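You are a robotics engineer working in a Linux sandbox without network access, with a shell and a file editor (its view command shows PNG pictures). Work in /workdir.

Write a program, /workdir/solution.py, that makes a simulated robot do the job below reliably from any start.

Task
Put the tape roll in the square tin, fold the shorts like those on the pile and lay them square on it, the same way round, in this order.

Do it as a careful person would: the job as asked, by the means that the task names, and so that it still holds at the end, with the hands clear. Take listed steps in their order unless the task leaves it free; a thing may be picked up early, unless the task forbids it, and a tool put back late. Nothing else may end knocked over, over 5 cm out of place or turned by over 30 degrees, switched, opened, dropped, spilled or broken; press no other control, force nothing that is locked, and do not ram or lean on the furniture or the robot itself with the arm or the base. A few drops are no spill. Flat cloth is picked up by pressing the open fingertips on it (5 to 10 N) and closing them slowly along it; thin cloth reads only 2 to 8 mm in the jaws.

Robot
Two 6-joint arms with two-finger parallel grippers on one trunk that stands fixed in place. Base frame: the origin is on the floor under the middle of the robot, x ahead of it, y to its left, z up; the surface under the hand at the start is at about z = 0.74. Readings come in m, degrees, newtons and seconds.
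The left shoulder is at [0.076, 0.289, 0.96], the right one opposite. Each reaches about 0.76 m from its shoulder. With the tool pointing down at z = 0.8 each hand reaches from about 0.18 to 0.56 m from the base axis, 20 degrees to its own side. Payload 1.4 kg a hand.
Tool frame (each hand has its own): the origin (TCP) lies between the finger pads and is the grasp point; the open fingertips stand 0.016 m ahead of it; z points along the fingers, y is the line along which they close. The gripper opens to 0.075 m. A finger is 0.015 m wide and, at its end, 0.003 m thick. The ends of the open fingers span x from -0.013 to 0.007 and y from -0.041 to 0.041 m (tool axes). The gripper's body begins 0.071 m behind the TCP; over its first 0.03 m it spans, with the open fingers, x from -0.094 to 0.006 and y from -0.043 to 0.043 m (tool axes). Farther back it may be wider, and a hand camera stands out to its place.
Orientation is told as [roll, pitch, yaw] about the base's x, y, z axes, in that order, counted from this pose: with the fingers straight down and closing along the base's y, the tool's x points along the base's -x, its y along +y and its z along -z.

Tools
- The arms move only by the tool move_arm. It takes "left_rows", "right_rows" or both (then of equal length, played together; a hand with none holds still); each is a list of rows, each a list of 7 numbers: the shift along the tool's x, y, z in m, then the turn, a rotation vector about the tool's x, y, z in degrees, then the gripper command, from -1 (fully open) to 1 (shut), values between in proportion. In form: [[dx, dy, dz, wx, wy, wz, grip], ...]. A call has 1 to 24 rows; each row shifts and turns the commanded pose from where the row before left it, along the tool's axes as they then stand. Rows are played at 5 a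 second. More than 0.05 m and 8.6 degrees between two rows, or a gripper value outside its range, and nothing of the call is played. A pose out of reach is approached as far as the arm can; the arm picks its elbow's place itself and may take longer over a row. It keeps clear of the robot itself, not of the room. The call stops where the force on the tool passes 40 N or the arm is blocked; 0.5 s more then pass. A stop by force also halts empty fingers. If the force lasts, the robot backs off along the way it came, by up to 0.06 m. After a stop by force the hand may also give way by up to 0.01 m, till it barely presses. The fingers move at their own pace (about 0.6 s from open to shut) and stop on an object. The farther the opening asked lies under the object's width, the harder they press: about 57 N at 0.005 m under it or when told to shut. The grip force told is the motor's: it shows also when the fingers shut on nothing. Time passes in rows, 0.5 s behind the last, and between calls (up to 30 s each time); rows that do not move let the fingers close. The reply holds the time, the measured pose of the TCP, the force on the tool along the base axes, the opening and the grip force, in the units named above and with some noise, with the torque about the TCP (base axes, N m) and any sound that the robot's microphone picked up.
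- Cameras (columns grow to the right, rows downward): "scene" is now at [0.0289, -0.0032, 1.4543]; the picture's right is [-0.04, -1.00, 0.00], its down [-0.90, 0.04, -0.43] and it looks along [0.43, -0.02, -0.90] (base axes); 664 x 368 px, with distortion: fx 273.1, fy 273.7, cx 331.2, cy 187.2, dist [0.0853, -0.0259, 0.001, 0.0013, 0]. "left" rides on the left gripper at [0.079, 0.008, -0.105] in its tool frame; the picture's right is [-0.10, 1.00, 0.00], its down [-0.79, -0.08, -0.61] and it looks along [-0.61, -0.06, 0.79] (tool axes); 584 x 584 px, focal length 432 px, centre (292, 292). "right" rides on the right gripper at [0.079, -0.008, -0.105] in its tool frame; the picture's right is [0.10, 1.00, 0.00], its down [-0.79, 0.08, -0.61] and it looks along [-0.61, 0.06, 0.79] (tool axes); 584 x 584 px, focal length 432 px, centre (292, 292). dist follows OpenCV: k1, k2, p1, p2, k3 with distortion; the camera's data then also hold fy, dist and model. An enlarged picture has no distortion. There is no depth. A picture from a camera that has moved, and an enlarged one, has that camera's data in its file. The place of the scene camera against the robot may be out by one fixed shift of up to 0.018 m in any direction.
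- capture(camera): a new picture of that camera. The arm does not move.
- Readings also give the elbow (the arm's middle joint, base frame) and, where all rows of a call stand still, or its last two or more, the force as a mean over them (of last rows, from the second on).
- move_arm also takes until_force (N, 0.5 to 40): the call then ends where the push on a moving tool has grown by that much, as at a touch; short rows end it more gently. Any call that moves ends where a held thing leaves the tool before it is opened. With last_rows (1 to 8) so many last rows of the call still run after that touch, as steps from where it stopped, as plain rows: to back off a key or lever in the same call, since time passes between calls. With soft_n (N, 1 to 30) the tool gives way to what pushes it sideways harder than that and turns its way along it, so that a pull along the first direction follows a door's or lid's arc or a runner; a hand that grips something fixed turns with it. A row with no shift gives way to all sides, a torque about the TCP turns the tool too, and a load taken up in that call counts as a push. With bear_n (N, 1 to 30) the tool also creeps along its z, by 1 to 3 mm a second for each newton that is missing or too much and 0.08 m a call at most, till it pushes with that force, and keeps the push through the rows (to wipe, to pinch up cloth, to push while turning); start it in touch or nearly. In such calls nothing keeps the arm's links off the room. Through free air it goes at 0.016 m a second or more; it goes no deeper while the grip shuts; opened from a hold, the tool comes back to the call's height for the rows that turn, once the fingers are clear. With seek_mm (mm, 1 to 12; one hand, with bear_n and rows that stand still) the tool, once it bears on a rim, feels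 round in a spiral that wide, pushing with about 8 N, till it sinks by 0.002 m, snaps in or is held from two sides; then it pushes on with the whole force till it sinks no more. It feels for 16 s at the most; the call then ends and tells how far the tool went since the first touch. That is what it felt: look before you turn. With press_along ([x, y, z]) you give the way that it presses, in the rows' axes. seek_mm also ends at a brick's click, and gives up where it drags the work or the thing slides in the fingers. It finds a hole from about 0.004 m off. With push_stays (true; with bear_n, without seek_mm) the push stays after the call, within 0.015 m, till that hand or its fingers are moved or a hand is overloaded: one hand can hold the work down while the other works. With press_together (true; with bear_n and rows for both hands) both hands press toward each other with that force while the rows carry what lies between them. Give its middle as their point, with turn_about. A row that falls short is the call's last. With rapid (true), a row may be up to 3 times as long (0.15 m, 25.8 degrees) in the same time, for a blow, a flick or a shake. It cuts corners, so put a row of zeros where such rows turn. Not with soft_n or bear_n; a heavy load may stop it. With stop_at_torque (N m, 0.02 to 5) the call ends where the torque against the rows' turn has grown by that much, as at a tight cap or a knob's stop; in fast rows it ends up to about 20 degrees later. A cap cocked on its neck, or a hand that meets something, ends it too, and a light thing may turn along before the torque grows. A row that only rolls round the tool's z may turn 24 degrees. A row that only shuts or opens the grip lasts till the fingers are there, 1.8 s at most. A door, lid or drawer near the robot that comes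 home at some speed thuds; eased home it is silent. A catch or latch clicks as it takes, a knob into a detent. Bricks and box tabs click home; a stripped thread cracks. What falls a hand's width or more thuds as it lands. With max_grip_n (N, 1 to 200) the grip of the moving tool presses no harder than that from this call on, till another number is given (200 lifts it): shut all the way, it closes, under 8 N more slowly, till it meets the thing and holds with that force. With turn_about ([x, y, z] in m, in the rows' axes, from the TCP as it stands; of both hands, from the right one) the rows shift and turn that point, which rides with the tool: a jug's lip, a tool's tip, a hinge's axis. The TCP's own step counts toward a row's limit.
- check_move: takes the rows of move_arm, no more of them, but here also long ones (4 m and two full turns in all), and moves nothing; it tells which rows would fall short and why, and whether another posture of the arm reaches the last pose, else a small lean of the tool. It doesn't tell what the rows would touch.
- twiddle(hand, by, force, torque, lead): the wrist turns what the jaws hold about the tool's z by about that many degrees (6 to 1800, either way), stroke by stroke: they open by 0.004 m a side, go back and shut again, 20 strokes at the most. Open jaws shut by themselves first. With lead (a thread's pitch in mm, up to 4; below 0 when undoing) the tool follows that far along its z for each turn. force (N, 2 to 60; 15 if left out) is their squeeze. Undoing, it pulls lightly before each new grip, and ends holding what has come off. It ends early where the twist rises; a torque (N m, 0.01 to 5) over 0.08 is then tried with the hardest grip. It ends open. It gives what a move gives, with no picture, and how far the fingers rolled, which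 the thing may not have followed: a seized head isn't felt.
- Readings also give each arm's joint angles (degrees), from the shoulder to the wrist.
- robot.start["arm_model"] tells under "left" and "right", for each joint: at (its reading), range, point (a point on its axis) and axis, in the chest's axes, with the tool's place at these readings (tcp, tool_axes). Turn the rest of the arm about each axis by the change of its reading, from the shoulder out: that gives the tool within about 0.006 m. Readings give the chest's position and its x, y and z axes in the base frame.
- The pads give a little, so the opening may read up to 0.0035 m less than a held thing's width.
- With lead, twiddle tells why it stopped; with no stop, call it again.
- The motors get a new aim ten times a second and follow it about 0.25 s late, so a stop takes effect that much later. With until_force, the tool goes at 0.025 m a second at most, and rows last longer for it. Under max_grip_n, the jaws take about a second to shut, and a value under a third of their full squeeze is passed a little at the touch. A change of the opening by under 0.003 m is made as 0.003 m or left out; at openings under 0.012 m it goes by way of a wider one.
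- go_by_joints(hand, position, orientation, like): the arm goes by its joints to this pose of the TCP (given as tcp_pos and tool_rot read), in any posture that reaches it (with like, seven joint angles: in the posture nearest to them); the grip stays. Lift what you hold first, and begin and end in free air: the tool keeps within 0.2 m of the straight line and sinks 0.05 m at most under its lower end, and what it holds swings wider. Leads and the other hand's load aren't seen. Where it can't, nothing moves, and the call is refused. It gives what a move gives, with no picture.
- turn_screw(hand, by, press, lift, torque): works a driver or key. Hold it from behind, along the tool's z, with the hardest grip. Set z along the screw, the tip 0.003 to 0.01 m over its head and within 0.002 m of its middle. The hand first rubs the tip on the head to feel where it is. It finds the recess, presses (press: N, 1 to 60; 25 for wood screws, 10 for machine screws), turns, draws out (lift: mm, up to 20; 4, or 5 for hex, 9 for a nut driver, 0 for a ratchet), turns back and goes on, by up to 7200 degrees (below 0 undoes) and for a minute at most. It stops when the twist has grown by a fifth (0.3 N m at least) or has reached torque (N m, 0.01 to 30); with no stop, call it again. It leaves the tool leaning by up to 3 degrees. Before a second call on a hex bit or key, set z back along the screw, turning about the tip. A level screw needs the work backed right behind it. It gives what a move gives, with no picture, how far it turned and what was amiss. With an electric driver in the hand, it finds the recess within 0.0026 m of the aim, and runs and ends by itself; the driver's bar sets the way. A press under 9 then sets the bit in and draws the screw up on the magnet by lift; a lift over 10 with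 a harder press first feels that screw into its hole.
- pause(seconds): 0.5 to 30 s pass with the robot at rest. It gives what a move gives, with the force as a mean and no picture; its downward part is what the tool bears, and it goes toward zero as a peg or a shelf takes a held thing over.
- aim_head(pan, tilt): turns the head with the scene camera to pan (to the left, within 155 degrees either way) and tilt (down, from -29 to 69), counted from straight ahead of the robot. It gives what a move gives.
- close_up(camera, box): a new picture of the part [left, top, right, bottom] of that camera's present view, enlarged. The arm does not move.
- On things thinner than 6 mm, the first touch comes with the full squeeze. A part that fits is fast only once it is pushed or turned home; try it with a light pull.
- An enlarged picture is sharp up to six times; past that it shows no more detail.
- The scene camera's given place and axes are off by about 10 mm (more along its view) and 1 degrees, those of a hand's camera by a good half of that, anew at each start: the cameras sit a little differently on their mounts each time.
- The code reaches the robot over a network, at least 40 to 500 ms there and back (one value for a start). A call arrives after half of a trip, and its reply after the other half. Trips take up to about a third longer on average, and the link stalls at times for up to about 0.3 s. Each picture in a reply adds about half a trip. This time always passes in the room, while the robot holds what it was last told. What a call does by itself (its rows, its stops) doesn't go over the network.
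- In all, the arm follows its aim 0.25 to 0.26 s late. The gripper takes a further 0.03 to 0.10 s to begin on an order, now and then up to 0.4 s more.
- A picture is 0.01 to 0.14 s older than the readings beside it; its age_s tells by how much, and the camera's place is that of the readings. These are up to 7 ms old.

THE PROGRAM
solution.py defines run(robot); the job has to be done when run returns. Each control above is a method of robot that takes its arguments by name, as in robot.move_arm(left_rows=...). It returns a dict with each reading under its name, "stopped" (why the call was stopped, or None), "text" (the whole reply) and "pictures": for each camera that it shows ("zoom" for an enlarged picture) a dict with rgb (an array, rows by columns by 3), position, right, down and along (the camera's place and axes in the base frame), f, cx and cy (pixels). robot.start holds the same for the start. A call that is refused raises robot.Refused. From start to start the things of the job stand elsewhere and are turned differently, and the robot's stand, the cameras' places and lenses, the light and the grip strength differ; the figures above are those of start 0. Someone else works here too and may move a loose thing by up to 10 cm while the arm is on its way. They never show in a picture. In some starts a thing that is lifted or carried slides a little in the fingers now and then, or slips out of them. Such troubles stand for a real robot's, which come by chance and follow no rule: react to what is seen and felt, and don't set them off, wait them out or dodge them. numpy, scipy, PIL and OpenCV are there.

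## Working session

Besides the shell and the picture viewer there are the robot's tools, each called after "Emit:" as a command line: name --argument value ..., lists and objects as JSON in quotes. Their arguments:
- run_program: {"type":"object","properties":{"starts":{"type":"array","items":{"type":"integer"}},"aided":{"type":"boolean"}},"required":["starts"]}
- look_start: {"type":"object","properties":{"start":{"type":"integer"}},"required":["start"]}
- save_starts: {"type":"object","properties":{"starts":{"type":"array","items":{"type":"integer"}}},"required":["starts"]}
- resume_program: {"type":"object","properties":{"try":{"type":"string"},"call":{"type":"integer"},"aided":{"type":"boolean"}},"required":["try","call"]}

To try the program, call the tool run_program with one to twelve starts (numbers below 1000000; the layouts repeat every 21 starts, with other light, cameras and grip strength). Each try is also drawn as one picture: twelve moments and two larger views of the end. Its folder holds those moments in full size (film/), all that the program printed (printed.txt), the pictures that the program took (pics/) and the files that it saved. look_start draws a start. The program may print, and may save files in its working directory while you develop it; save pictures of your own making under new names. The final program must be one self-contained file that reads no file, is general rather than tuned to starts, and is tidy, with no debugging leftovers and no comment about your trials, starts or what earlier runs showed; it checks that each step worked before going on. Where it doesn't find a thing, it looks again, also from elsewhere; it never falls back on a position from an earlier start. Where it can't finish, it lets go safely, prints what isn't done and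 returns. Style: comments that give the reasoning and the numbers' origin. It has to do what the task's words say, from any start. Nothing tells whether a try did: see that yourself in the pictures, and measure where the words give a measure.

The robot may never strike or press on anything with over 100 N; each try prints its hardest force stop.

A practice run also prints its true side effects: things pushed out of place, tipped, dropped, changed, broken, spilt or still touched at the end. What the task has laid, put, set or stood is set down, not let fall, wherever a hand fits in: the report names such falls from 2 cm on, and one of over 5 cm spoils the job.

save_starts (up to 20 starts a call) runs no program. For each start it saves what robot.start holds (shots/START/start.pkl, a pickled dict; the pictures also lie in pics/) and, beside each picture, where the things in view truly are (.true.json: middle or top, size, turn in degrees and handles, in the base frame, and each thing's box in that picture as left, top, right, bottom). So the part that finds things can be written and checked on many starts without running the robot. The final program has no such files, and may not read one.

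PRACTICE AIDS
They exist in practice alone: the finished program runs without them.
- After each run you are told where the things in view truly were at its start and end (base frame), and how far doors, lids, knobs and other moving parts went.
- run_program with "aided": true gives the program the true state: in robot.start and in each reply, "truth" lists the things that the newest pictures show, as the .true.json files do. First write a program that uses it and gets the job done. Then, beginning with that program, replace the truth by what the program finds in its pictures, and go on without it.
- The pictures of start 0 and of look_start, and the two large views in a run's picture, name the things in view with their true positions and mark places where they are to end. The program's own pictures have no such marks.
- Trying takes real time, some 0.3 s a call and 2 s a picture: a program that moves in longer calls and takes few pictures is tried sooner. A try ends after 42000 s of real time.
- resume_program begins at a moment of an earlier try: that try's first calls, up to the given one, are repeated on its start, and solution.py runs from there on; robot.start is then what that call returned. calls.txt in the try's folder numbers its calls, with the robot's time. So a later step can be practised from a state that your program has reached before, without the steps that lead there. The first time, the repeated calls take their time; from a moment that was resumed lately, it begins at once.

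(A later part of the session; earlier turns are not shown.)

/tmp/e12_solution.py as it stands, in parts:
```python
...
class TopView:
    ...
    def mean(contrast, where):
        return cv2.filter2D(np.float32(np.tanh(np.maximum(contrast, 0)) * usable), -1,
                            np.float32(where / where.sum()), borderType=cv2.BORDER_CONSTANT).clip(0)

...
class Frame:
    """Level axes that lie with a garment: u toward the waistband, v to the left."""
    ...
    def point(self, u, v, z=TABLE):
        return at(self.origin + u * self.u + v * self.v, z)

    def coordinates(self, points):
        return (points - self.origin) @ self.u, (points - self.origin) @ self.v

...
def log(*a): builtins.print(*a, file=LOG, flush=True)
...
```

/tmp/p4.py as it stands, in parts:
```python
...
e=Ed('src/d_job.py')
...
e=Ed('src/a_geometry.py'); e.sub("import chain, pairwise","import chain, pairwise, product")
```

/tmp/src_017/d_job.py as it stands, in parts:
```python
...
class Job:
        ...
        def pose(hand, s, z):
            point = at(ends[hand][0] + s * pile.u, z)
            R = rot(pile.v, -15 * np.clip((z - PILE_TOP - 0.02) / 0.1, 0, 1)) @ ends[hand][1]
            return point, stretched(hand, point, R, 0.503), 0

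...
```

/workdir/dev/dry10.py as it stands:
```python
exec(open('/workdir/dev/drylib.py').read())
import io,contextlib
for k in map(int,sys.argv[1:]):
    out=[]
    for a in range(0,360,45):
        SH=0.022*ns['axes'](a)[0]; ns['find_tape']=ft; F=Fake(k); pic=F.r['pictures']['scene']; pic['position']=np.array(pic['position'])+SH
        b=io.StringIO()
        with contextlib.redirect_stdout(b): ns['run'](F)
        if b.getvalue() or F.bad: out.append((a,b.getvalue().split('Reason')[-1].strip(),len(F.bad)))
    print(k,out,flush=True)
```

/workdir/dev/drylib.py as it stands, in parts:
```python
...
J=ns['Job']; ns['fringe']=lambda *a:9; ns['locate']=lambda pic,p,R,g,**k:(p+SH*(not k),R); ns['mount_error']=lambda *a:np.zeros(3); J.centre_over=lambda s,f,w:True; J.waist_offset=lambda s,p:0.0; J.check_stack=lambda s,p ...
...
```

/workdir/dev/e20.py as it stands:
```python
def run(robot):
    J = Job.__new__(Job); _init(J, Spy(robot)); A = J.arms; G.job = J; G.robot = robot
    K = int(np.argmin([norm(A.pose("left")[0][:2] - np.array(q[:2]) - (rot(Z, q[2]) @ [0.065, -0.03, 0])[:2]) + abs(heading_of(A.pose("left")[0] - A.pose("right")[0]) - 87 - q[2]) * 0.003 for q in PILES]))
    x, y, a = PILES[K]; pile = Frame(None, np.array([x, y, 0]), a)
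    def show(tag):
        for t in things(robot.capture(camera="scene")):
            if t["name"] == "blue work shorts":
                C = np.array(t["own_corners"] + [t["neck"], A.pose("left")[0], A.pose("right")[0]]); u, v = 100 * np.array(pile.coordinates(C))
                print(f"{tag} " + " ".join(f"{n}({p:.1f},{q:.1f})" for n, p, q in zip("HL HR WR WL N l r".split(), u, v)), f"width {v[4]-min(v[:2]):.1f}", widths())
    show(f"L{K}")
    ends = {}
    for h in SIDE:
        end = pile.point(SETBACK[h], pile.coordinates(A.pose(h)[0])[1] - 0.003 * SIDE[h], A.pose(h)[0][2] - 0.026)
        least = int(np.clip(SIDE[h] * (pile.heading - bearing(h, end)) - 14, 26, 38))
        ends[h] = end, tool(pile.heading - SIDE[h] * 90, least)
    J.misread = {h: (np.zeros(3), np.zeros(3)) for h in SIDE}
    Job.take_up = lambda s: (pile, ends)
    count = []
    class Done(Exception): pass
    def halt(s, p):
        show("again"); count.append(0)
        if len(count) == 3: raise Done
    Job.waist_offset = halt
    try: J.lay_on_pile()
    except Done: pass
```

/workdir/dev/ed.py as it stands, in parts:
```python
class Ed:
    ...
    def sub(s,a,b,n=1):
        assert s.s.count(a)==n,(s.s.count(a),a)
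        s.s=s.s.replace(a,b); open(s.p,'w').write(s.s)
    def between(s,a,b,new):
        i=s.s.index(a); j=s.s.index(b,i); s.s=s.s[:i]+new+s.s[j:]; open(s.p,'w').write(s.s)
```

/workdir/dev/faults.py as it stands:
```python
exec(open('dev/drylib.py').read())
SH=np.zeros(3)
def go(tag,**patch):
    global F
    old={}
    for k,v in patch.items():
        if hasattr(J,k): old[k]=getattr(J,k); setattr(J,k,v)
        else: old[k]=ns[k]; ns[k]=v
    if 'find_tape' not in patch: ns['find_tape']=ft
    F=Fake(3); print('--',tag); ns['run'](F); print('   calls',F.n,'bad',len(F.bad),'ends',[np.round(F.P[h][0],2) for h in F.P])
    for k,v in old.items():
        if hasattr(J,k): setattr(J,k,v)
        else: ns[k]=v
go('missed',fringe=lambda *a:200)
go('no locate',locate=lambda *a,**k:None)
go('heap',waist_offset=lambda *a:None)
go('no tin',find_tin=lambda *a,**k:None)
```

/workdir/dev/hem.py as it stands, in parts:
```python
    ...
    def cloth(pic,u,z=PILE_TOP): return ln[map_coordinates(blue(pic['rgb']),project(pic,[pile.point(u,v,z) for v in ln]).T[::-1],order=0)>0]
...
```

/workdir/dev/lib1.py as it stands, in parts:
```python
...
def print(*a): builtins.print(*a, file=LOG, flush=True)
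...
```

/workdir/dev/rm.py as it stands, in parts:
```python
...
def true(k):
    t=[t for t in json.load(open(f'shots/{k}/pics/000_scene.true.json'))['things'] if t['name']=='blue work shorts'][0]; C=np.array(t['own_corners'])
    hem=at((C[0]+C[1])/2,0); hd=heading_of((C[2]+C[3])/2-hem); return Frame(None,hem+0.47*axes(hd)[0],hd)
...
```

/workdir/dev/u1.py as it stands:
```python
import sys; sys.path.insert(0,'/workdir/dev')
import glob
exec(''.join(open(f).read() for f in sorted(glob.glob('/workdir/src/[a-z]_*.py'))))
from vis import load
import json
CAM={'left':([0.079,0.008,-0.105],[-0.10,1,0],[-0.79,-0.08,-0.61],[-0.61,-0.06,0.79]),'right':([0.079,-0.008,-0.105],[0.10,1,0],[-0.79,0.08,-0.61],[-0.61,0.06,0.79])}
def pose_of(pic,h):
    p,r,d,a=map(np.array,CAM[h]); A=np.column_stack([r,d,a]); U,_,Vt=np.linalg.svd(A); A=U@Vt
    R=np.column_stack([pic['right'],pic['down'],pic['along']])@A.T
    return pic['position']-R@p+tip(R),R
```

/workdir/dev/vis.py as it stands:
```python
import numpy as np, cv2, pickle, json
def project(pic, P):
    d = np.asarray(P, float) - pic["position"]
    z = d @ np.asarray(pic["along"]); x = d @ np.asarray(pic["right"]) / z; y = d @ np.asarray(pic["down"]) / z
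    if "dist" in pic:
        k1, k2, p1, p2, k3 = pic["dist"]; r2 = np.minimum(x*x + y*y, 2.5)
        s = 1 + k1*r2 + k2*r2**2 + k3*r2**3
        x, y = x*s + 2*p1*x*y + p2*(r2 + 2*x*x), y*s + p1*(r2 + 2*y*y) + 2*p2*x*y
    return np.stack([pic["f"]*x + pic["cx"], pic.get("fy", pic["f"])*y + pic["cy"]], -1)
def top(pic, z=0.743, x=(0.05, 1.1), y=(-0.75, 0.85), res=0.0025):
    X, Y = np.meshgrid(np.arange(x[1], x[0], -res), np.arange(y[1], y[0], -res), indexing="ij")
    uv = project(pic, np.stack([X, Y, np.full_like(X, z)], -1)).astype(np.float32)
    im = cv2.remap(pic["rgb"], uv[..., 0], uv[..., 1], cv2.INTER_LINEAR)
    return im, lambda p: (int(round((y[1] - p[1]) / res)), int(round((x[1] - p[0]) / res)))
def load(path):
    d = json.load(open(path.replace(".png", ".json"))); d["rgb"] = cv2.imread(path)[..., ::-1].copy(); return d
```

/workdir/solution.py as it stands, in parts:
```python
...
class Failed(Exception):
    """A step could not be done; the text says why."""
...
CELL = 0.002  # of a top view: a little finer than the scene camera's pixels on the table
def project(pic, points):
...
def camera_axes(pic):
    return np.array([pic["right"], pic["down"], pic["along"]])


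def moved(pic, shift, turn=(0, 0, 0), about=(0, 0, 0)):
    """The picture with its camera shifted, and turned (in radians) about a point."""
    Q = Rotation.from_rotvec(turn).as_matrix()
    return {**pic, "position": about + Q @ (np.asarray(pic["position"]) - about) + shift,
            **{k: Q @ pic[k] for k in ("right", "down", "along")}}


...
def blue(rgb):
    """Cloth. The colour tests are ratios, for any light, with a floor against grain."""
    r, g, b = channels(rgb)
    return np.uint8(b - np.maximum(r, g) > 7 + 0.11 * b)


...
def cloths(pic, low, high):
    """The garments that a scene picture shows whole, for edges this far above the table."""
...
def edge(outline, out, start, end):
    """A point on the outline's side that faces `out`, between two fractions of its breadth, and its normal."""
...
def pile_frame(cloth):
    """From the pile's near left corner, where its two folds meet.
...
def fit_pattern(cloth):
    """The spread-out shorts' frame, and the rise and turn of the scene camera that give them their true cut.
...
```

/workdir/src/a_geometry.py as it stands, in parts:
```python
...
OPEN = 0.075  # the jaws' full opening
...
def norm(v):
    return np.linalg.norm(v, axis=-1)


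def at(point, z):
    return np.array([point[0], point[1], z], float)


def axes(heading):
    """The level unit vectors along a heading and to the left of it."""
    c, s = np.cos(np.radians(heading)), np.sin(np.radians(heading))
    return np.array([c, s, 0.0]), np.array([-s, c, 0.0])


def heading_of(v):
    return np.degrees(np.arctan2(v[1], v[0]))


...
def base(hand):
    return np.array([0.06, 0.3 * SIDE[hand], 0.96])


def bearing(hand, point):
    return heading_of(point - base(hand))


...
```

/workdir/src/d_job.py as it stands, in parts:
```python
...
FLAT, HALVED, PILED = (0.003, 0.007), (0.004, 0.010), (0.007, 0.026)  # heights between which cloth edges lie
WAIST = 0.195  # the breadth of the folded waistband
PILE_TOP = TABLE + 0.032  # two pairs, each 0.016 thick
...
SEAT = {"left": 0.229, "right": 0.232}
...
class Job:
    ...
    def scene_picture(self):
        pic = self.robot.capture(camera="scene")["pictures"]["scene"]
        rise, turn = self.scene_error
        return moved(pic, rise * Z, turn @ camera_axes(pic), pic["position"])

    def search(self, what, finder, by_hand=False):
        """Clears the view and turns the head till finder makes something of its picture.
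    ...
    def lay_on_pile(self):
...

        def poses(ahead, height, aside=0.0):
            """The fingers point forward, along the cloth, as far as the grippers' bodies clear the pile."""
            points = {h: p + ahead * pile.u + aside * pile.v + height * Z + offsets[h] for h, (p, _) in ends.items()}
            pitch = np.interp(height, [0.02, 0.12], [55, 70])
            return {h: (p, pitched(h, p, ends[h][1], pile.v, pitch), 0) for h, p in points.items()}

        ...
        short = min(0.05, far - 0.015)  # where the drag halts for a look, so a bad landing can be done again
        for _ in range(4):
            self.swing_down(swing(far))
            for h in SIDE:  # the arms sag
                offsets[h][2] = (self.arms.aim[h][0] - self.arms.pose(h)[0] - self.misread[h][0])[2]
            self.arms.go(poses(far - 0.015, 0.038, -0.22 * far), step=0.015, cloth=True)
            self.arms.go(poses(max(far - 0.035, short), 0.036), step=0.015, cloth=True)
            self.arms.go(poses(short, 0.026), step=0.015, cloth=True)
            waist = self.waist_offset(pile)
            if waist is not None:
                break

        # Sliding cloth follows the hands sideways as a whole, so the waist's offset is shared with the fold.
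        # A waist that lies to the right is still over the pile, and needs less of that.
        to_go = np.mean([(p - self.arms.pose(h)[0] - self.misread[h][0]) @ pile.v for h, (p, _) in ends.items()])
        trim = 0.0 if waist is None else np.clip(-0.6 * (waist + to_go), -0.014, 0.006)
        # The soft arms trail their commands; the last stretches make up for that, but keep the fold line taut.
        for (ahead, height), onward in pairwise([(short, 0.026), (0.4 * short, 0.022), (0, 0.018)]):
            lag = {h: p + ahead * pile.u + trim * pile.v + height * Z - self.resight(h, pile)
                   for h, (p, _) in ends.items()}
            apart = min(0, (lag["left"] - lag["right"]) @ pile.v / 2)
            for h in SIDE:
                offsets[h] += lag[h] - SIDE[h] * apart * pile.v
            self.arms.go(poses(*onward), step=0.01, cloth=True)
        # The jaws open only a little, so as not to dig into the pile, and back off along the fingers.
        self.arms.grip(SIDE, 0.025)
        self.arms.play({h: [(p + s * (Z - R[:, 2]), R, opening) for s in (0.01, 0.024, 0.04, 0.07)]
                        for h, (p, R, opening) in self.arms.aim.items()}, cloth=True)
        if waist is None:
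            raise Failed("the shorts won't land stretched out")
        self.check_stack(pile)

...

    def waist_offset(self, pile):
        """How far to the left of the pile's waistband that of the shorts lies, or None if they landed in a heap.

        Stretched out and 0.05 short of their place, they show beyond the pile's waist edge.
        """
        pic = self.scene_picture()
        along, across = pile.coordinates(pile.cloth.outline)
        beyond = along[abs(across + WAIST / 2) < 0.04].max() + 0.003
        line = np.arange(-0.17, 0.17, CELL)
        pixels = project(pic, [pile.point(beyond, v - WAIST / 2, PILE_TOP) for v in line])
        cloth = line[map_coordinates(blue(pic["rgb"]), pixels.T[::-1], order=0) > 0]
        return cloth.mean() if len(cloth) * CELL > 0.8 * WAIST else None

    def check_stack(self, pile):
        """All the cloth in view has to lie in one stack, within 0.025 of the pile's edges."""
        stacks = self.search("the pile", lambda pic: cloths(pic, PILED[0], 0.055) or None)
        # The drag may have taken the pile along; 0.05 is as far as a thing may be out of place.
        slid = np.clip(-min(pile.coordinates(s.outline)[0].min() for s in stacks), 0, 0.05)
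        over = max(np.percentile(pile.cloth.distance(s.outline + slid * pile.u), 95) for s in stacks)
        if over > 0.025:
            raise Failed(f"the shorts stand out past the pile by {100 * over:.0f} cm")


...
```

```bash
cd /workdir; cat > dev/w5.py <<'EOF'
exec(open('/workdir/dev/u1.py').read())
import pickle
sys.argv=['','034']
from w4 import rows
L=pickle.load(open('dev/layouts.pkl','rb')); D=[(r['name'],r['L'],r['end']) for r in rows]
for line in open('dev/ends.txt'):
    s,rest=line.split(' ',1); k=int(s)%21
    F=Frame(None,at(L[k]['o'],0),L[k]['ppsi']); C=np.array(eval(rest)); D.append((s,k,100*np.c_[np.transpose(F.coordinates(C)),C[:,2]-.74]))
feat={}
for k in range(20):
    t=[t for t in json.load(open(f'shots/{k}/pics/000_scene.true.json'))['things'] if t['name']=='blue work shorts'][0]; C=np.array(t['own_corners'])
    hem=at((C[0]+C[1])/2,0); hd=heading_of((C[2]+C[3])/2-hem); shorts=Frame(None,hem+0.47*axes(hd)[0],hd)
    pile=Frame(None,at(L[k]['o'],0),L[k]['ppsi']); f=[hd,pile.heading,*100*pile.origin[:2]]
    for h,v in (('left',-0.04),('right',-0.253)):
        p=shorts.point(-SEAT[h]-OPEN/2,v); f+=[100*norm((p-base(h))[:2]),bearing(h,p)-hd]
    feat[k]=f
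out=[]
for k in range(20):
    E=np.array([e for n,l,e in D if l==k]); S=E[:,2,1]-E[:,1,1]   # lower ply only: waist corner - hem corner, flat 12.3
    seat=E[:,2,0]-E[:,4,0]
    out.append((S.mean(),k,S,E))
for m,k,S,E in sorted(out,key=lambda o:o[0]): print('L%2d'%k,'%.1f'%m,'HRv %.1f HRu %.1f WRv %.1f WRu %.1f'%(E[:,1,1].mean(),E[:,1,0].mean(),E[:,2,1].mean(),E[:,2,0].mean()),np.round(feat[k]).astype(int).tolist(),np.round(S,1).tolist())
y=np.array([e[2,1]-e[1,1] for n,l,e in D]); X=np.array([feat[l] for n,l,e in D]); print(y.mean(),y.std(),'within',np.sqrt(sum(((S-S.mean())**2).sum() for m,k,S,E in out)/(len(y)-20)))
print(np.round([np.corrcoef(X[:,j],y)[0,1] for j in range(8)],2))
EOF
python dev/w5.py
```

```text
L19 8.7 HRv -28.3 HRu 21.2 WRv -19.7 WRu 26.1 [5, 3, 64, 3, 44, -9, 58, 34] [10.2, 7.9, 6.0, 8.8, 7.1, 9.3, 8.4, 8.4, 11.1, 11.7, 6.6]
L 9 9.2 HRv -30.3 HRu 20.7 WRv -21.2 WRu 26.9 [-3, 11, 35, -22, 37, -26, 38, 36] [8.9, 9.5]
L 1 9.2 HRv -28.4 HRu 20.8 WRv -19.2 WRu 26.8 [-3, 0, 49, -8, 42, -10, 49, 39] [8.0, 8.9, 8.8, 11.3]
L 8 10.1 HRv -29.7 HRu 20.2 WRv -19.6 WRu 26.7 [14, 13, 59, 3, 39, -16, 58, 27] [8.9, 10.2, 10.3, 12.8, 10.4, 11.1, 11.2, 8.1, 7.5, 8.8, 11.4]
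L12 10.3 HRv -30.2 HRu 20.0 WRv -20.0 WRu 26.2 [5, -15, 65, -5, 46, -17, 55, 27] [7.2, 10.5, 8.6, 13.8, 10.8, 13.2, 9.2, 8.9]
L15 10.5 HRv -30.1 HRu 20.6 WRv -19.6 WRu 26.7 [-13, 5, 42, -25, 47, -13, 41, 39] [12.1, 9.6, 10.2, 11.0, 9.6]
L11 10.6 HRv -29.3 HRu 20.0 WRv -18.7 WRu 27.5 [1, 12, 46, -6, 40, -5, 54, 41] [13.8, 8.3, 9.7]
L 3 11.1 HRv -29.6 HRu 19.6 WRv -18.4 WRu 27.8 [-3, 3, 46, -17, 39, -22, 41, 37] [12.1, 10.2]
L10 11.2 HRv -29.8 HRu 20.6 WRv -18.7 WRu 27.3 [-3, 7, 47, -11, 42, -8, 51, 41] [11.9, 10.4]
L13 11.4 HRv -29.1 HRu 21.0 WRv -17.7 WRu 27.3 [4, 21, 43, -19, 37, -27, 43, 31] [14.7, 9.6, 10.0, 11.3]
L 7 11.4 HRv -29.6 HRu 19.5 WRv -18.2 WRu 26.9 [10, 11, 57, -1, 42, -12, 59, 29] [9.9, 12.9, 10.8, 11.5, 11.6, 9.9, 12.4, 11.9, 9.7, 14.9, 10.1]
L 5 11.5 HRv -29.9 HRu 20.3 WRv -18.4 WRu 27.7 [-3, -14, 49, -5, 36, -8, 47, 46] [11.8, 11.2]
L 6 11.6 HRv -29.8 HRu 19.3 WRv -18.2 WRu 28.6 [2, 16, 52, -22, 47, -24, 50, 23] [12.6, 12.7, 11.4, 10.5, 9.7, 13.8, 8.6, 13.4]
L17 11.6 HRv -30.7 HRu 19.6 WRv -19.1 WRu 27.4 [-9, 1, 44, -14, 40, -9, 43, 47] [12.5, 10.7]
L 4 11.9 HRv -30.8 HRu 19.3 WRv -19.0 WRu 28.0 [-4, -11, 57, -4, 43, -6, 52, 41] [11.9, 11.8]
L16 12.7 HRv -31.1 HRu 19.5 WRv -18.3 WRu 27.2 [-5, -3, 42, -16, 40, -24, 39, 35] [12.3, 12.0, 12.4, 14.1]
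L 2 13.0 HRv -31.2 HRu 19.2 WRv -18.3 WRu 27.7 [-13, 0, 42, -13, 42, -3, 45, 51] [12.3, 13.6]
L14 13.0 HRv -31.8 HRu 19.2 WRv -18.8 WRu 27.0 [0, 11, 48, -14, 44, -14, 51, 34] [11.9, 14.1]
L 0 13.4 HRv -31.3 HRu 18.9 WRv -18.0 WRu 27.2 [-3, 3, 54, -18, 46, -16, 48, 32] [10.2, 13.0, 13.5, 13.7, 16.5]
L18 13.7 HRv -31.1 HRu 18.6 WRv -17.3 WRu 26.9 [-1, 8, 48, -15, 40, -20, 44, 35] [15.2, 13.4, 12.5]
10.939763539377065 2.0768968995631982 within 1.7421552937993763
[-0.21  0.04 -0.3  -0.36 -0.01 -0.2  -0.29  0.07]
```

```bash
cd /workdir; cat > dev/w6.py <<'EOF'
import sys,numpy as np
sys.argv=['','029']
from w4 import rows
g=lambda k:np.array([r[k] for r in rows]); F,U,M,E=g('folded'),g('up'),g('mid'),g('end')
ver=np.array([r['name'][:3] for r in rows]); V=np.c_[ver<'031',ver=='031',ver>='040']*1.0
ok=(abs(E[:,2,1]-E[:,1,1]-11)<6)&(abs(E[:,2,0]-27)<4); print(ok.sum())
def fit(y,X,lab):
    X=np.c_[X[ok],np.ones(ok.sum()),V[ok]]; c=np.linalg.lstsq(X,y[ok],rcond=None)[0]; print('  ',lab,np.round(c[:-4],2).tolist(),'->',round(np.std(X@c-y[ok])*np.sqrt(len(X)/(len(X)-len(c))),2))
for name,y in (('S',E[:,2,1]-E[:,1,1]),('S upper',E[:,3,1]-E[:,0,1]),('hem mid',M[:,1,1]),('WR mid',M[:,2,1])):
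    print(name,round(y[ok].mean(),1),round(y[ok].std(),2))
    fit(y,np.zeros((len(y),0)),'none')
    fit(y,U[:,[1,2,4],:2].reshape(len(U),-1),'up HR WR N')
    fit(y,F[:,[0,3],:2].reshape(len(U),-1),'folded')
    fit(y,g('wup')/10,'jaws'); fit(y,g('wmid')/10,'jaws mid')
    fit(y,np.c_[g('dl'),g('dr')]/10,'d'); fit(y,np.c_[g('rl')[:,:2],g('rr')[:,:2]],'r')
EOF
cd dev; python - <<'EOF'
import os; os.chdir('/workdir'); import sys; sys.path.insert(0,'dev'); exec(open('dev/w6.py').read())
EOF
```

```text
80
S 11.1 1.98
   none [] -> 1.91
   up HR WR N [-0.12, -0.74, 0.94, 0.59, -1.18, -0.69] -> 1.79
   folded [1.07, -0.49, -1.24, -0.23] -> 1.81
   jaws [-0.14, 0.16] -> 1.91
   jaws mid [-0.15, 0.34] -> 1.89
   d [0.79, 0.93, -0.27, -0.63, -1.05, 1.49] -> 1.76
   r [0.08, -0.14, -0.86, 0.05] -> 1.71
S upper 11.1 1.86
   none [] -> 1.89
   up HR WR N [0.22, -0.66, 1.04, -1.41, -1.12, 1.0] -> 1.75
   folded [1.37, 0.08, -1.12, 0.05] -> 1.81
   jaws [-0.1, -0.09] -> 1.91
   jaws mid [0.02, -0.04] -> 1.92
   d [0.57, -0.51, -1.04, -0.91, 1.07, 0.9] -> 1.8
   r [0.07, -0.34, 0.05, 0.18] -> 1.89
hem mid -29.6 1.21
   none [] -> 1.2
   up HR WR N [0.14, 0.98, 0.52, -0.7, -0.5, 0.37] -> 1.13
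   folded [-1.01, -0.34, 1.23, 0.41] -> 1.14
   jaws [0.23, -0.06] -> 1.16
   jaws mid [0.1, -0.2] -> 1.18
   d [-0.32, 1.46, 0.94, 0.35, -0.39, 0.32] -> 1.15
   r [-0.07, 0.24, -0.08, -0.11] -> 1.19
WR mid -18.9 2.14
   none [] -> 1.93
   up HR WR N [0.07, 0.38, 1.73, -0.41, -2.11, -0.23] -> 1.82
   folded [-0.35, -0.85, 0.34, 0.31] -> 1.76
   jaws [0.2, 0.05] -> 1.93
   jaws mid [0.07, 0.09] -> 1.95
   d [0.33, 2.24, 0.75, -0.33, -1.47, 1.72] -> 1.68
   r [-0.11, 0.16, -0.98, -0.06] -> 1.66
```

```bash
cd /workdir; cat > dev/w7.py <<'EOF'
import sys,re,numpy as np
sys.path.insert(0,'dev'); sys.argv=['','034']
from w4 import rows
D=[]
for r in rows:
    t=open(f"runs/{r['name']}/log.txt").read(); m=re.search(r'\ncorners (.*)',t)
    if m: C=np.array(eval(m[1])); E=r['end']; D.append([C[0,1],max(C[3,1],E[4,1]),E[:2,1].min(),C[:4,0].min(),max(C[:4,0].max(),E[:,0].max())])
D=np.array(D); np.set_printoptions(precision=1,suppress=True,linewidth=170)
print(len(D),D.mean(0),D.std(0))
for d in (-0.5,0,0.5,1):
    print(d,np.sort(np.maximum(D[:,0],D[:,1]-1.2*d)-D[:,2]-0.85*d-31.7))
print(np.sort(D[:,4]-D[:,3]-27.8))
EOF
python dev/w7.py
```

```text
42 [  0.6   0.1 -30.4  -0.9  27.1] [0.6 1.  1.1 0.8 0.8]
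-0.5 [-3.5 -1.6 -1.5 -1.5 -1.2 -1.2 -1.2 -1.1 -1.1 -0.8 -0.7 -0.6 -0.6 -0.6 -0.6 -0.6 -0.5 -0.5 -0.3 -0.3 -0.2 -0.2 -0.2 -0.1  0.2  0.3  0.3  0.6  0.6  0.8  0.9  1.3  1.4
  1.7  1.7  1.8  1.9  1.9  2.2  2.2  2.3  2.6]
0 [-3.9 -2.5 -2.  -2.  -1.9 -1.7 -1.6 -1.6 -1.6 -1.6 -1.5 -1.5 -1.4 -1.3 -1.2 -1.2 -1.2 -1.  -1.  -0.9 -0.7 -0.7 -0.6 -0.6 -0.4 -0.2 -0.2 -0.1 -0.1  0.1  0.1  0.3  0.4
  0.7  0.8  0.9  0.9  1.   1.2  1.2  1.6  1.8]
0.5 [-4.3 -2.9 -2.4 -2.4 -2.4 -2.4 -2.3 -2.  -2.  -2.  -1.9 -1.9 -1.8 -1.7 -1.7 -1.6 -1.6 -1.4 -1.4 -1.3 -1.2 -1.1 -1.1 -1.  -1.  -0.8 -0.6 -0.5 -0.5 -0.3 -0.3 -0.2 -0.1
 -0.   0.3  0.5  0.5  0.6  0.6  0.8  1.2  1.4]
1 [-4.8 -3.4 -2.9 -2.9 -2.9 -2.9 -2.8 -2.4 -2.4 -2.4 -2.4 -2.3 -2.3 -2.2 -2.2 -2.2 -2.1 -2.1 -1.9 -1.8 -1.8 -1.6 -1.6 -1.4 -1.4 -1.3 -1.2 -1.1 -0.9 -0.9 -0.8 -0.8 -0.6
 -0.4 -0.2  0.1  0.1  0.1  0.2  0.3  0.7  0.9]
[-1.2 -1.2 -0.9 -0.8 -0.7 -0.5 -0.5 -0.5 -0.4 -0.4 -0.3 -0.3 -0.3 -0.2  0.   0.1  0.1  0.2  0.2  0.3  0.3  0.3  0.3  0.4  0.4  0.4  0.5  0.6  0.6  0.6  0.6  0.6  0.6
  0.8  1.   1.1  1.2  1.5  1.7  1.8  1.8  1.9]
```

```bash
cd /workdir; python - <<'EOF'
exec(open('dev/ed.py').read()); e=Ed('src/d_job.py')
e.sub('''            waist = self.waist_offset(pile)
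            if waist is not None:
                break
''','''            aside = self.side_offset(pile)
            if aside is not None:
                break
''')
e.between("        # Sliding cloth follows the hands sideways as a whole","        # The soft arms trail their commands",
'''        # Sliding cloth follows the hands sideways as a whole, with some slack; the fold has to stay over the pile too.
        to_go = np.mean([(p - self.arms.pose(h)[0] - self.misread[h][0]) @ pile.v for h, (p, _) in ends.items()])
        trim = 0.0 if aside is None else np.clip(-1.2 * aside - 0.7 * to_go, -0.013, 0.009)
''')
e.sub('''        if waist is None:
            raise Failed("the shorts won't''','''        if aside is None:
            raise Failed("the shorts won't''')
e.sub("def poses(ahead, height, aside=0.0):","def poses(ahead, height, leftward=0.0):")
e.sub("points = {h: p + ahead * pile.u + aside * pile.v + height * Z + offsets[h] for h, (p, _) in ends.items()}",
      "points = {h: p + ahead * pile.u + leftward * pile.v + height * Z + offsets[h] for h, (p, _) in ends.items()}")
e.between("    def waist_offset(self, pile):","    def check_stack(self, pile):",
'''    def side_offset(self, pile):
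        """How far left of the pile's the shorts' waist and hem lie between them, or None if they landed in a heap.

        Stretched out and 0.05 short of their place, they show beyond the pile's waist edge.
        """
        def cloth_across(u, right):
            line = np.arange(right, 0.07, CELL)
            pixels = project(pic, [pile.point(u, v, PILE_TOP) for v in line])
            return line[map_coordinates(blue(pic["rgb"]), pixels.T[::-1], order=0) > 0]

        pic = self.scene_picture()
        along, across = pile.coordinates(pile.cloth.outline)
        band = cloth_across(along[abs(across + WAIST / 2) < 0.04].max() + 0.003, -0.07 - WAIST)
        if len(band) * CELL < 0.8 * WAIST:
            return None
        waist = band.mean() + WAIST / 2
        # The pile is widest 0.17 from its near edge. A hem that is flush with it lies higher, and seems 0.008 out.
        hem = cloth_across(0.17, across.min() - 0.06).min(initial=across.min()) - across.min() + 0.008
        # The waist follows the hands more closely than the hem; off to the right, it is still over the pile.
        return 0.6 * max(waist, waist / 2) + 0.4 * hem

''')
EOF
sed -i 's/waist_offset/side_offset/g' dev/drylib.py dev/dry2.py dev/faults.py dev/e6.py dev/e20.py
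python dev/build.py; awk 'length>120' solution.py; python -m pyflakes solution.py 2>/dev/null; cat > dev/hem4.py <<'EOF'
exec(open('/workdir/dev/u1.py').read())
for d in sorted(glob.glob(f'runs/{sys.argv[1]}_start*')):
    sc=sorted(glob.glob(d+'/pics/*scene.png'))
    first_=load(sc[1]); _,rise,turn=fit_pattern(max(cloths(moved(first_,0),*FLAT),key=lambda c:c.area)); turn=camera_axes(first_)@turn
    fix=lambda p: moved(p,rise*Z,turn@camera_axes(p),p['position'])
    pile=pile_frame(min(cloths(fix(load(sc[-3])),*PILED),key=lambda c:c.area)); J=Job.__new__(Job); J.scene_picture=lambda: fix(load(sc[-2]))
    print(d[-3:],round(100*J.side_offset(pile),1),end='; ')
EOF
python dev/hem4.py 078; echo; timeout 250 python dev/dry10.py 3 | tail -5; timeout 280 python dev/faults.py | tail -20 | cut -c1-200
```

```text
308 -0.3; 309 0.8; 310 -0.1; 311 -0.1; 312 0.6; 313 -0.6; 314 1.5; 315 0.6; 316 0.2; 321 1.3; 322 -0.0; 323 -0.7; 
3 []
-- missed
Not done: fold the shorts across and lay them square on the pile. Reason: the fingers don't get hold of both legs
   calls 139 bad 0 ends [array([0.14, 0.59, 1.01]), array([ 0.14, -0.59,  1.01])]
-- no locate
Not done: fold one leg of the shorts over the other; fold the shorts across and lay them square on the pile. Reason: the hand cameras don't show the cloth where the scene camera saw it
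   calls 80 bad 0 ends [array([0.14, 0.59, 1.01]), array([ 0.14, -0.59,  1.01])]
-- heap
Not done: fold the shorts across and lay them square on the pile. Reason: the shorts won't land stretched out
   calls 68 bad 0 ends [array([0.14, 0.59, 1.01]), array([ 0.14, -0.59,  1.01])]
-- no tin
Not done: put the tape roll in the tin; fold one leg of the shorts over the other; fold the shorts across and lay them square on the pile. Reason: can't see the tape roll and the tin
   calls 12 bad 0 ends [array([0.14, 0.59, 1.01]), array([ 0.14, -0.59,  1.01])]
```

Emit:
run_program --starts '[317,318,319,320,324,325,326,327,328,329,330,331]'

```text
start 317: the program ran to its end; ended at 149 s after 88 calls; force stops 0; side effects: none; picture: runs/085_start317/film.png
truly, at the start (base frame, m): tape roll middle [0.365, -0.108, 0.749], turned -81.0 degrees; tin top [0.263, -0.305, 0.744], turned -103.0 degrees; blue work shorts middle [0.507, 0.214, 0.743], its own corners (two of the hem, then the upper outer ends) [[0.345, 0.576, 0.747], [0.205, -0.043, 0.746], [0.699, -0.033, 0.747], [0.785, 0.351, 0.751]], the middle of its top edge [0.743, 0.161, 0.742], 100% lying open; square tin middle [0.263, -0.305, 0.755], turned -103.0 degrees; folded work shorts middle [0.55, -0.284, 0.764], turned -90.0 degrees; folded work shorts middle [0.546, -0.289, 0.748], turned -93.0 degrees
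truly, at the end (base frame, m): tape roll middle [0.265, -0.315, 0.753], turned -108.0 degrees; tin top [0.263, -0.305, 0.744], turned -103.0 degrees; blue work shorts middle [0.528, -0.27, 0.782], its own corners (two of the hem, then the upper outer ends) [[0.588, -0.425, 0.773], [0.609, -0.453, 0.774], [0.683, -0.337, 0.777], [0.659, -0.321, 0.792]], the middle of its top edge [0.674, -0.141, 0.781], 32% lying open; front end shield middle [0.24, -0.864, 0.754], turned -103.0 degrees; square tin middle [0.263, -0.305, 0.755], turned -103.0 degrees; blue fan middle [0.375, -0.856, 0.748], turned -103.0 degrees; wound fan stator middle [0.215, -0.975, 0.763], turned -103.0 degrees

start 318: the program ran to its end; ended at 154 s after 93 calls; force stops 0; side effects: none; picture: runs/085_start318/film.png
truly, at the start (base frame, m): tape roll middle [0.3, -0.24, 0.749], turned 80.0 degrees; tin top [0.298, -0.38, 0.744], turned -93.0 degrees; blue work shorts middle [0.451, 0.173, 0.743], its own corners (two of the hem, then the upper outer ends) [[0.231, 0.503, 0.747], [0.197, -0.131, 0.746], [0.682, -0.038, 0.747], [0.703, 0.354, 0.751]], the middle of its top edge [0.693, 0.16, 0.742], 100% lying open; square tin middle [0.298, -0.38, 0.755], turned -93.0 degrees; folded work shorts middle [0.597, -0.317, 0.764], turned -87.0 degrees; folded work shorts middle [0.592, -0.326, 0.748], turned -89.0 degrees
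truly, at the end (base frame, m): tape roll middle [0.299, -0.381, 0.753], turned 15.0 degrees; tin top [0.298, -0.38, 0.744], turned -93.0 degrees; blue work shorts middle [0.58, -0.302, 0.782], its own corners (two of the hem, then the upper outer ends) [[0.651, -0.461, 0.775], [0.665, -0.465, 0.787], [0.74, -0.364, 0.777], [0.72, -0.358, 0.792]], the middle of its top edge [0.73, -0.171, 0.788], 31% lying open; square tin middle [0.298, -0.38, 0.755], turned -93.0 degrees

start 319: the program ran to its end; ended at 149 s after 91 calls; force stops 0; side effects: none; picture: runs/085_start319/film.png
truly, at the start (base frame, m): tape roll middle [0.391, -0.118, 0.749], turned 75.0 degrees; tin top [0.367, -0.285, 0.744], turned -93.0 degrees; blue work shorts middle [0.524, 0.266, 0.743], its own corners (two of the hem, then the upper outer ends) [[0.306, 0.597, 0.747], [0.267, -0.036, 0.746], [0.753, 0.053, 0.747], [0.777, 0.446, 0.751]], the middle of its top edge [0.766, 0.251, 0.742], 100% lying open; square tin middle [0.367, -0.285, 0.755], turned -93.0 degrees; folded work shorts middle [0.665, -0.221, 0.764], turned -102.0 degrees; folded work shorts middle [0.658, -0.224, 0.748], turned -104.0 degrees
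truly, at the end (base frame, m): tape roll middle [0.366, -0.296, 0.753], turned 86.0 degrees; tin top [0.367, -0.285, 0.744], turned -93.0 degrees; blue work shorts middle [0.654, -0.192, 0.78], its own corners (two of the hem, then the upper outer ends) [[0.685, -0.38, 0.778], [0.714, -0.364, 0.777], [0.807, -0.262, 0.774], [0.78, -0.28, 0.781]], the middle of its top edge [0.817, -0.095, 0.8], 33% lying open

start 320: the program ran to its end; ended at 137 s after 80 calls; force stops 0; side effects: none; picture: runs/085_start320/film.png
truly, at the start (base frame, m): tape roll middle [0.34, -0.171, 0.749], turned -3.0 degrees; tin top [0.303, -0.283, 0.744], turned -93.0 degrees; blue work shorts middle [0.451, 0.271, 0.743], its own corners (two of the hem, then the upper outer ends) [[0.228, 0.599, 0.747], [0.199, -0.035, 0.746], [0.683, 0.062, 0.747], [0.701, 0.455, 0.751]], the middle of its top edge [0.693, 0.26, 0.742], 100% lying open; square tin middle [0.303, -0.283, 0.755], turned -93.0 degrees; folded work shorts middle [0.58, -0.226, 0.764], turned -104.0 degrees; folded work shorts middle [0.576, -0.228, 0.748], turned -107.0 degrees
truly, at the end (base frame, m): tape roll middle [0.3, -0.287, 0.753], turned -43.0 degrees; tin top [0.303, -0.283, 0.744], turned -93.0 degrees; blue work shorts middle [0.565, -0.208, 0.781], its own corners (two of the hem, then the upper outer ends) [[0.588, -0.384, 0.774], [0.612, -0.394, 0.783], [0.709, -0.3, 0.776], [0.676, -0.297, 0.79]], the middle of its top edge [0.739, -0.121, 0.796], 32% lying open; front end shield middle [0.378, -0.837, 0.754], turned -93.0 degrees; square tin middle [0.303, -0.283, 0.755], turned -93.0 degrees

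start 324: the program ran to its end; ended at 173 s after 96 calls; force stops 0; side effects: none; picture: runs/085_start324/film.png
truly, at the start (base frame, m): tape roll middle [0.24, -0.218, 0.749], turned -35.0 degrees; tin top [0.25, -0.324, 0.744], turned -4.0 degrees; blue work shorts middle [0.425, 0.165, 0.743], its own corners (two of the hem, then the upper outer ends) [[0.2, 0.491, 0.747], [0.174, -0.143, 0.746], [0.658, -0.043, 0.747], [0.673, 0.349, 0.751]], the middle of its top edge [0.666, 0.155, 0.742], 100% lying open; square tin middle [0.25, -0.324, 0.755], turned -4.0 degrees; folded work shorts middle [0.508, -0.341, 0.764], turned -79.0 degrees; folded work shorts middle [0.504, -0.346, 0.748], turned -81.0 degrees
truly, at the end (base frame, m): tape roll middle [0.258, -0.324, 0.753], turned -78.0 degrees; tin top [0.25, -0.324, 0.744], turned -4.0 degrees; blue work shorts middle [0.486, -0.325, 0.781], its own corners (two of the hem, then the upper outer ends) [[0.577, -0.493, 0.765], [0.609, -0.481, 0.768], [0.638, -0.363, 0.776], [0.623, -0.352, 0.791]], the middle of its top edge [0.601, -0.169, 0.783], 32% lying open; square tin middle [0.25, -0.324, 0.755], turned -4.0 degrees

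start 325: the program ran to its end; ended at 140 s after 94 calls; force stops 0; side effects: none; picture: runs/085_start325/film.png
truly, at the start (base frame, m): tape roll middle [0.368, -0.15, 0.749], turned -148.0 degrees; tin top [0.363, -0.29, 0.744], turned -92.0 degrees; blue work shorts middle [0.509, 0.264, 0.743], its own corners (two of the hem, then the upper outer ends) [[0.284, 0.591, 0.747], [0.258, -0.043, 0.746], [0.742, 0.056, 0.747], [0.757, 0.449, 0.751]], the middle of its top edge [0.75, 0.254, 0.742], 100% lying open; square tin middle [0.363, -0.29, 0.755], turned -92.0 degrees
truly, at the end (base frame, m): tape roll middle [0.363, -0.287, 0.753], turned 143.0 degrees; tin top [0.363, -0.29, 0.744], turned -92.0 degrees; blue work shorts middle [0.6, -0.23, 0.781], its own corners (two of the hem, then the upper outer ends) [[0.683, -0.397, 0.773], [0.715, -0.391, 0.777], [0.755, -0.274, 0.775], [0.736, -0.273, 0.792]], the middle of its top edge [0.726, -0.087, 0.791], 32% lying open; square tin middle [0.363, -0.29, 0.755], turned -92.0 degrees

start 326: the program ran to its end; ended at 154 s after 89 calls; force stops 0; side effects: none; picture: runs/085_start326/film.png
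truly, at the start (base frame, m): tape roll middle [0.395, -0.055, 0.749], turned 36.0 degrees; tin top [0.382, -0.251, 0.744], turned -89.0 degrees; blue work shorts middle [0.493, 0.312, 0.743], its own corners (two of the hem, then the upper outer ends) [[0.248, 0.623, 0.747], [0.262, -0.011, 0.746], [0.739, 0.119, 0.747], [0.73, 0.512, 0.751]], the middle of its top edge [0.735, 0.317, 0.742], 100% lying open; square tin middle [0.382, -0.251, 0.755], turned -89.0 degrees; front end shield middle [0.495, -0.799, 0.754], turned -89.0 degrees; folded work shorts middle [0.623, -0.182, 0.764], turned -78.0 degrees; blue fan middle [0.624, -0.758, 0.748], turned -89.0 degrees; folded work shorts middle [0.62, -0.189, 0.748], turned -81.0 degrees
truly, at the end (base frame, m): tape roll middle [0.384, -0.256, 0.753], turned 30.0 degrees; tin top [0.382, -0.251, 0.744], turned -89.0 degrees; blue work shorts middle [0.597, -0.17, 0.781], its own corners (two of the hem, then the upper outer ends) [[0.711, -0.325, 0.771], [0.721, -0.333, 0.78], [0.757, -0.175, 0.776], [0.738, -0.188, 0.79]], the middle of its top edge [0.694, -0.004, 0.793], 32% lying open

start 327: the program ran to its end; ended at 155 s after 87 calls; force stops 0; side effects: none; picture: runs/085_start327/film.png
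truly, at the start (base frame, m): tape roll middle [0.346, -0.155, 0.749], turned 104.0 degrees; tin top [0.469, -0.322, 0.744], turned -85.0 degrees; blue work shorts middle [0.543, 0.247, 0.743], its own corners (two of the hem, then the upper outer ends) [[0.278, 0.542, 0.747], [0.334, -0.09, 0.746], [0.801, 0.07, 0.747], [0.766, 0.462, 0.751]], the middle of its top edge [0.784, 0.268, 0.742], 100% lying open; square tin middle [0.469, -0.322, 0.755], turned -85.0 degrees; folded work shorts middle [0.734, -0.231, 0.764], turned -105.0 degrees; folded work shorts middle [0.735, -0.228, 0.748], turned -108.0 degrees
truly, at the end (base frame, m): tape roll middle [0.475, -0.319, 0.753], turned 39.0 degrees; tin top [0.469, -0.322, 0.744], turned -85.0 degrees; blue work shorts middle [0.72, -0.208, 0.782], its own corners (two of the hem, then the upper outer ends) [[0.746, -0.376, 0.774], [0.778, -0.386, 0.767], [0.852, -0.298, 0.774], [0.833, -0.306, 0.787]], the middle of its top edge [0.893, -0.123, 0.794], 31% lying open

start 328: the program ran to its end; ended at 170 s after 91 calls; force stops 0; side effects: none; picture: runs/085_start328/film.png
truly, at the start (base frame, m): tape roll middle [0.353, -0.149, 0.749], turned -175.0 degrees; tin top [0.352, -0.365, 0.744], turned -85.0 degrees; blue work shorts middle [0.431, 0.203, 0.743], its own corners (two of the hem, then the upper outer ends) [[0.169, 0.501, 0.747], [0.219, -0.132, 0.746], [0.688, 0.024, 0.747], [0.656, 0.416, 0.751]], the middle of its top edge [0.672, 0.222, 0.742], 100% lying open; square tin middle [0.352, -0.365, 0.755], turned -85.0 degrees; folded work shorts middle [0.61, -0.281, 0.764], turned -69.0 degrees; folded work shorts middle [0.605, -0.285, 0.748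], turned -72.0 degrees
truly, at the end (base frame, m): tape roll middle [0.354, -0.366, 0.753], turned 148.0 degrees; tin top [0.355, -0.366, 0.744], turned -86.0 degrees; blue work shorts middle [0.586, -0.263, 0.782], its own corners (two of the hem, then the upper outer ends) [[0.719, -0.378, 0.775], [0.729, -0.367, 0.784], [0.748, -0.254, 0.776], [0.729, -0.291, 0.785]], the middle of its top edge [0.678, -0.106, 0.799], 31% lying open; square tin middle [0.355, -0.366, 0.755], turned -86.0 degrees

start 329: the program ran to its end; ended at 160 s after 91 calls; force stops 0; side effects: none; picture: runs/085_start329/film.png
truly, at the start (base frame, m): tape roll middle [0.359, -0.195, 0.749], turned -102.0 degrees; tin top [0.397, -0.326, 0.744], turned -90.0 degrees; blue work shorts middle [0.52, 0.234, 0.743], its own corners (two of the hem, then the upper outer ends) [[0.282, 0.551, 0.747], [0.282, -0.083, 0.746], [0.762, 0.035, 0.747], [0.761, 0.428, 0.751]], the middle of its top edge [0.762, 0.234, 0.742], 100% lying open; square tin middle [0.397, -0.326, 0.755], turned -90.0 degrees; folded work shorts middle [0.636, -0.265, 0.764], turned -80.0 degrees; folded work shorts middle [0.633, -0.272, 0.748], turned -82.0 degrees
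truly, at the end (base frame, m): tape roll middle [0.398, -0.329, 0.753], turned -110.0 degrees; tin top [0.397, -0.326, 0.744], turned -90.0 degrees; blue work shorts middle [0.614, -0.254, 0.782], its own corners (two of the hem, then the upper outer ends) [[0.659, -0.349, 0.774], [0.734, -0.4, 0.774], [0.771, -0.3, 0.775], [0.749, -0.285, 0.799]], the middle of its top edge [0.735, -0.108, 0.786], 31% lying open; square tin middle [0.397, -0.326, 0.755], turned -90.0 degrees

start 330: the program ran to its end; ended at 135 s after 90 calls; force stops 0; side effects: none; picture: runs/085_start330/film.png
truly, at the start (base frame, m): tape roll middle [0.337, -0.26, 0.749], turned 36.0 degrees; tin top [0.278, -0.398, 0.744], turned -103.0 degrees; blue work shorts middle [0.525, 0.119, 0.743], its own corners (two of the hem, then the upper outer ends) [[0.366, 0.482, 0.747], [0.221, -0.136, 0.746], [0.715, -0.129, 0.747], [0.804, 0.253, 0.751]], the middle of its top edge [0.761, 0.064, 0.742], 100% lying open; square tin middle [0.278, -0.398, 0.755], turned -103.0 degrees; folded work shorts middle [0.564, -0.389, 0.764], turned -85.0 degrees; folded work shorts middle [0.557, -0.39, 0.748], turned -88.0 degrees
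truly, at the end (base frame, m): tape roll middle [0.277, -0.4, 0.753], turned -35.0 degrees; tin top [0.278, -0.398, 0.744], turned -103.0 degrees; blue work shorts middle [0.542, -0.369, 0.781], its own corners (two of the hem, then the upper outer ends) [[0.612, -0.542, 0.773], [0.627, -0.548, 0.783], [0.702, -0.417, 0.776], [0.681, -0.413, 0.791]], the middle of its top edge [0.676, -0.225, 0.789], 31% lying open; square tin middle [0.278, -0.398, 0.755], turned -103.0 degrees

start 331: the program ran to its end; ended at 135 s after 89 calls; force stops 0; side effects: none; picture: runs/085_start331/film.png
truly, at the start (base frame, m): tape roll middle [0.304, -0.264, 0.749], turned 5.0 degrees; tin top [0.284, -0.401, 0.744], turned -94.0 degrees; blue work shorts middle [0.449, 0.148, 0.743], its own corners (two of the hem, then the upper outer ends) [[0.236, 0.483, 0.747], [0.188, -0.15, 0.746], [0.675, -0.068, 0.747], [0.704, 0.324, 0.751]], the middle of its top edge [0.69, 0.13, 0.742], 100% lying open; square tin middle [0.284, -0.401, 0.755], turned -94.0 degrees; folded work shorts middle [0.541, -0.319, 0.764], turned -93.0 degrees; folded work shorts middle [0.532, -0.333, 0.748], turned -96.0 degrees
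truly, at the end (base frame, m): tape roll middle [0.291, -0.404, 0.753], turned 7.0 degrees; tin top [0.284, -0.401, 0.744], turned -94.0 degrees; blue work shorts middle [0.521, -0.294, 0.781], its own corners (two of the hem, then the upper outer ends) [[0.575, -0.487, 0.763], [0.601, -0.472, 0.775], [0.675, -0.328, 0.775], [0.655, -0.352, 0.781]], the middle of its top edge [0.658, -0.164, 0.8], 33% lying open; square tin middle [0.284, -0.401, 0.755], turned -94.0 degrees
```

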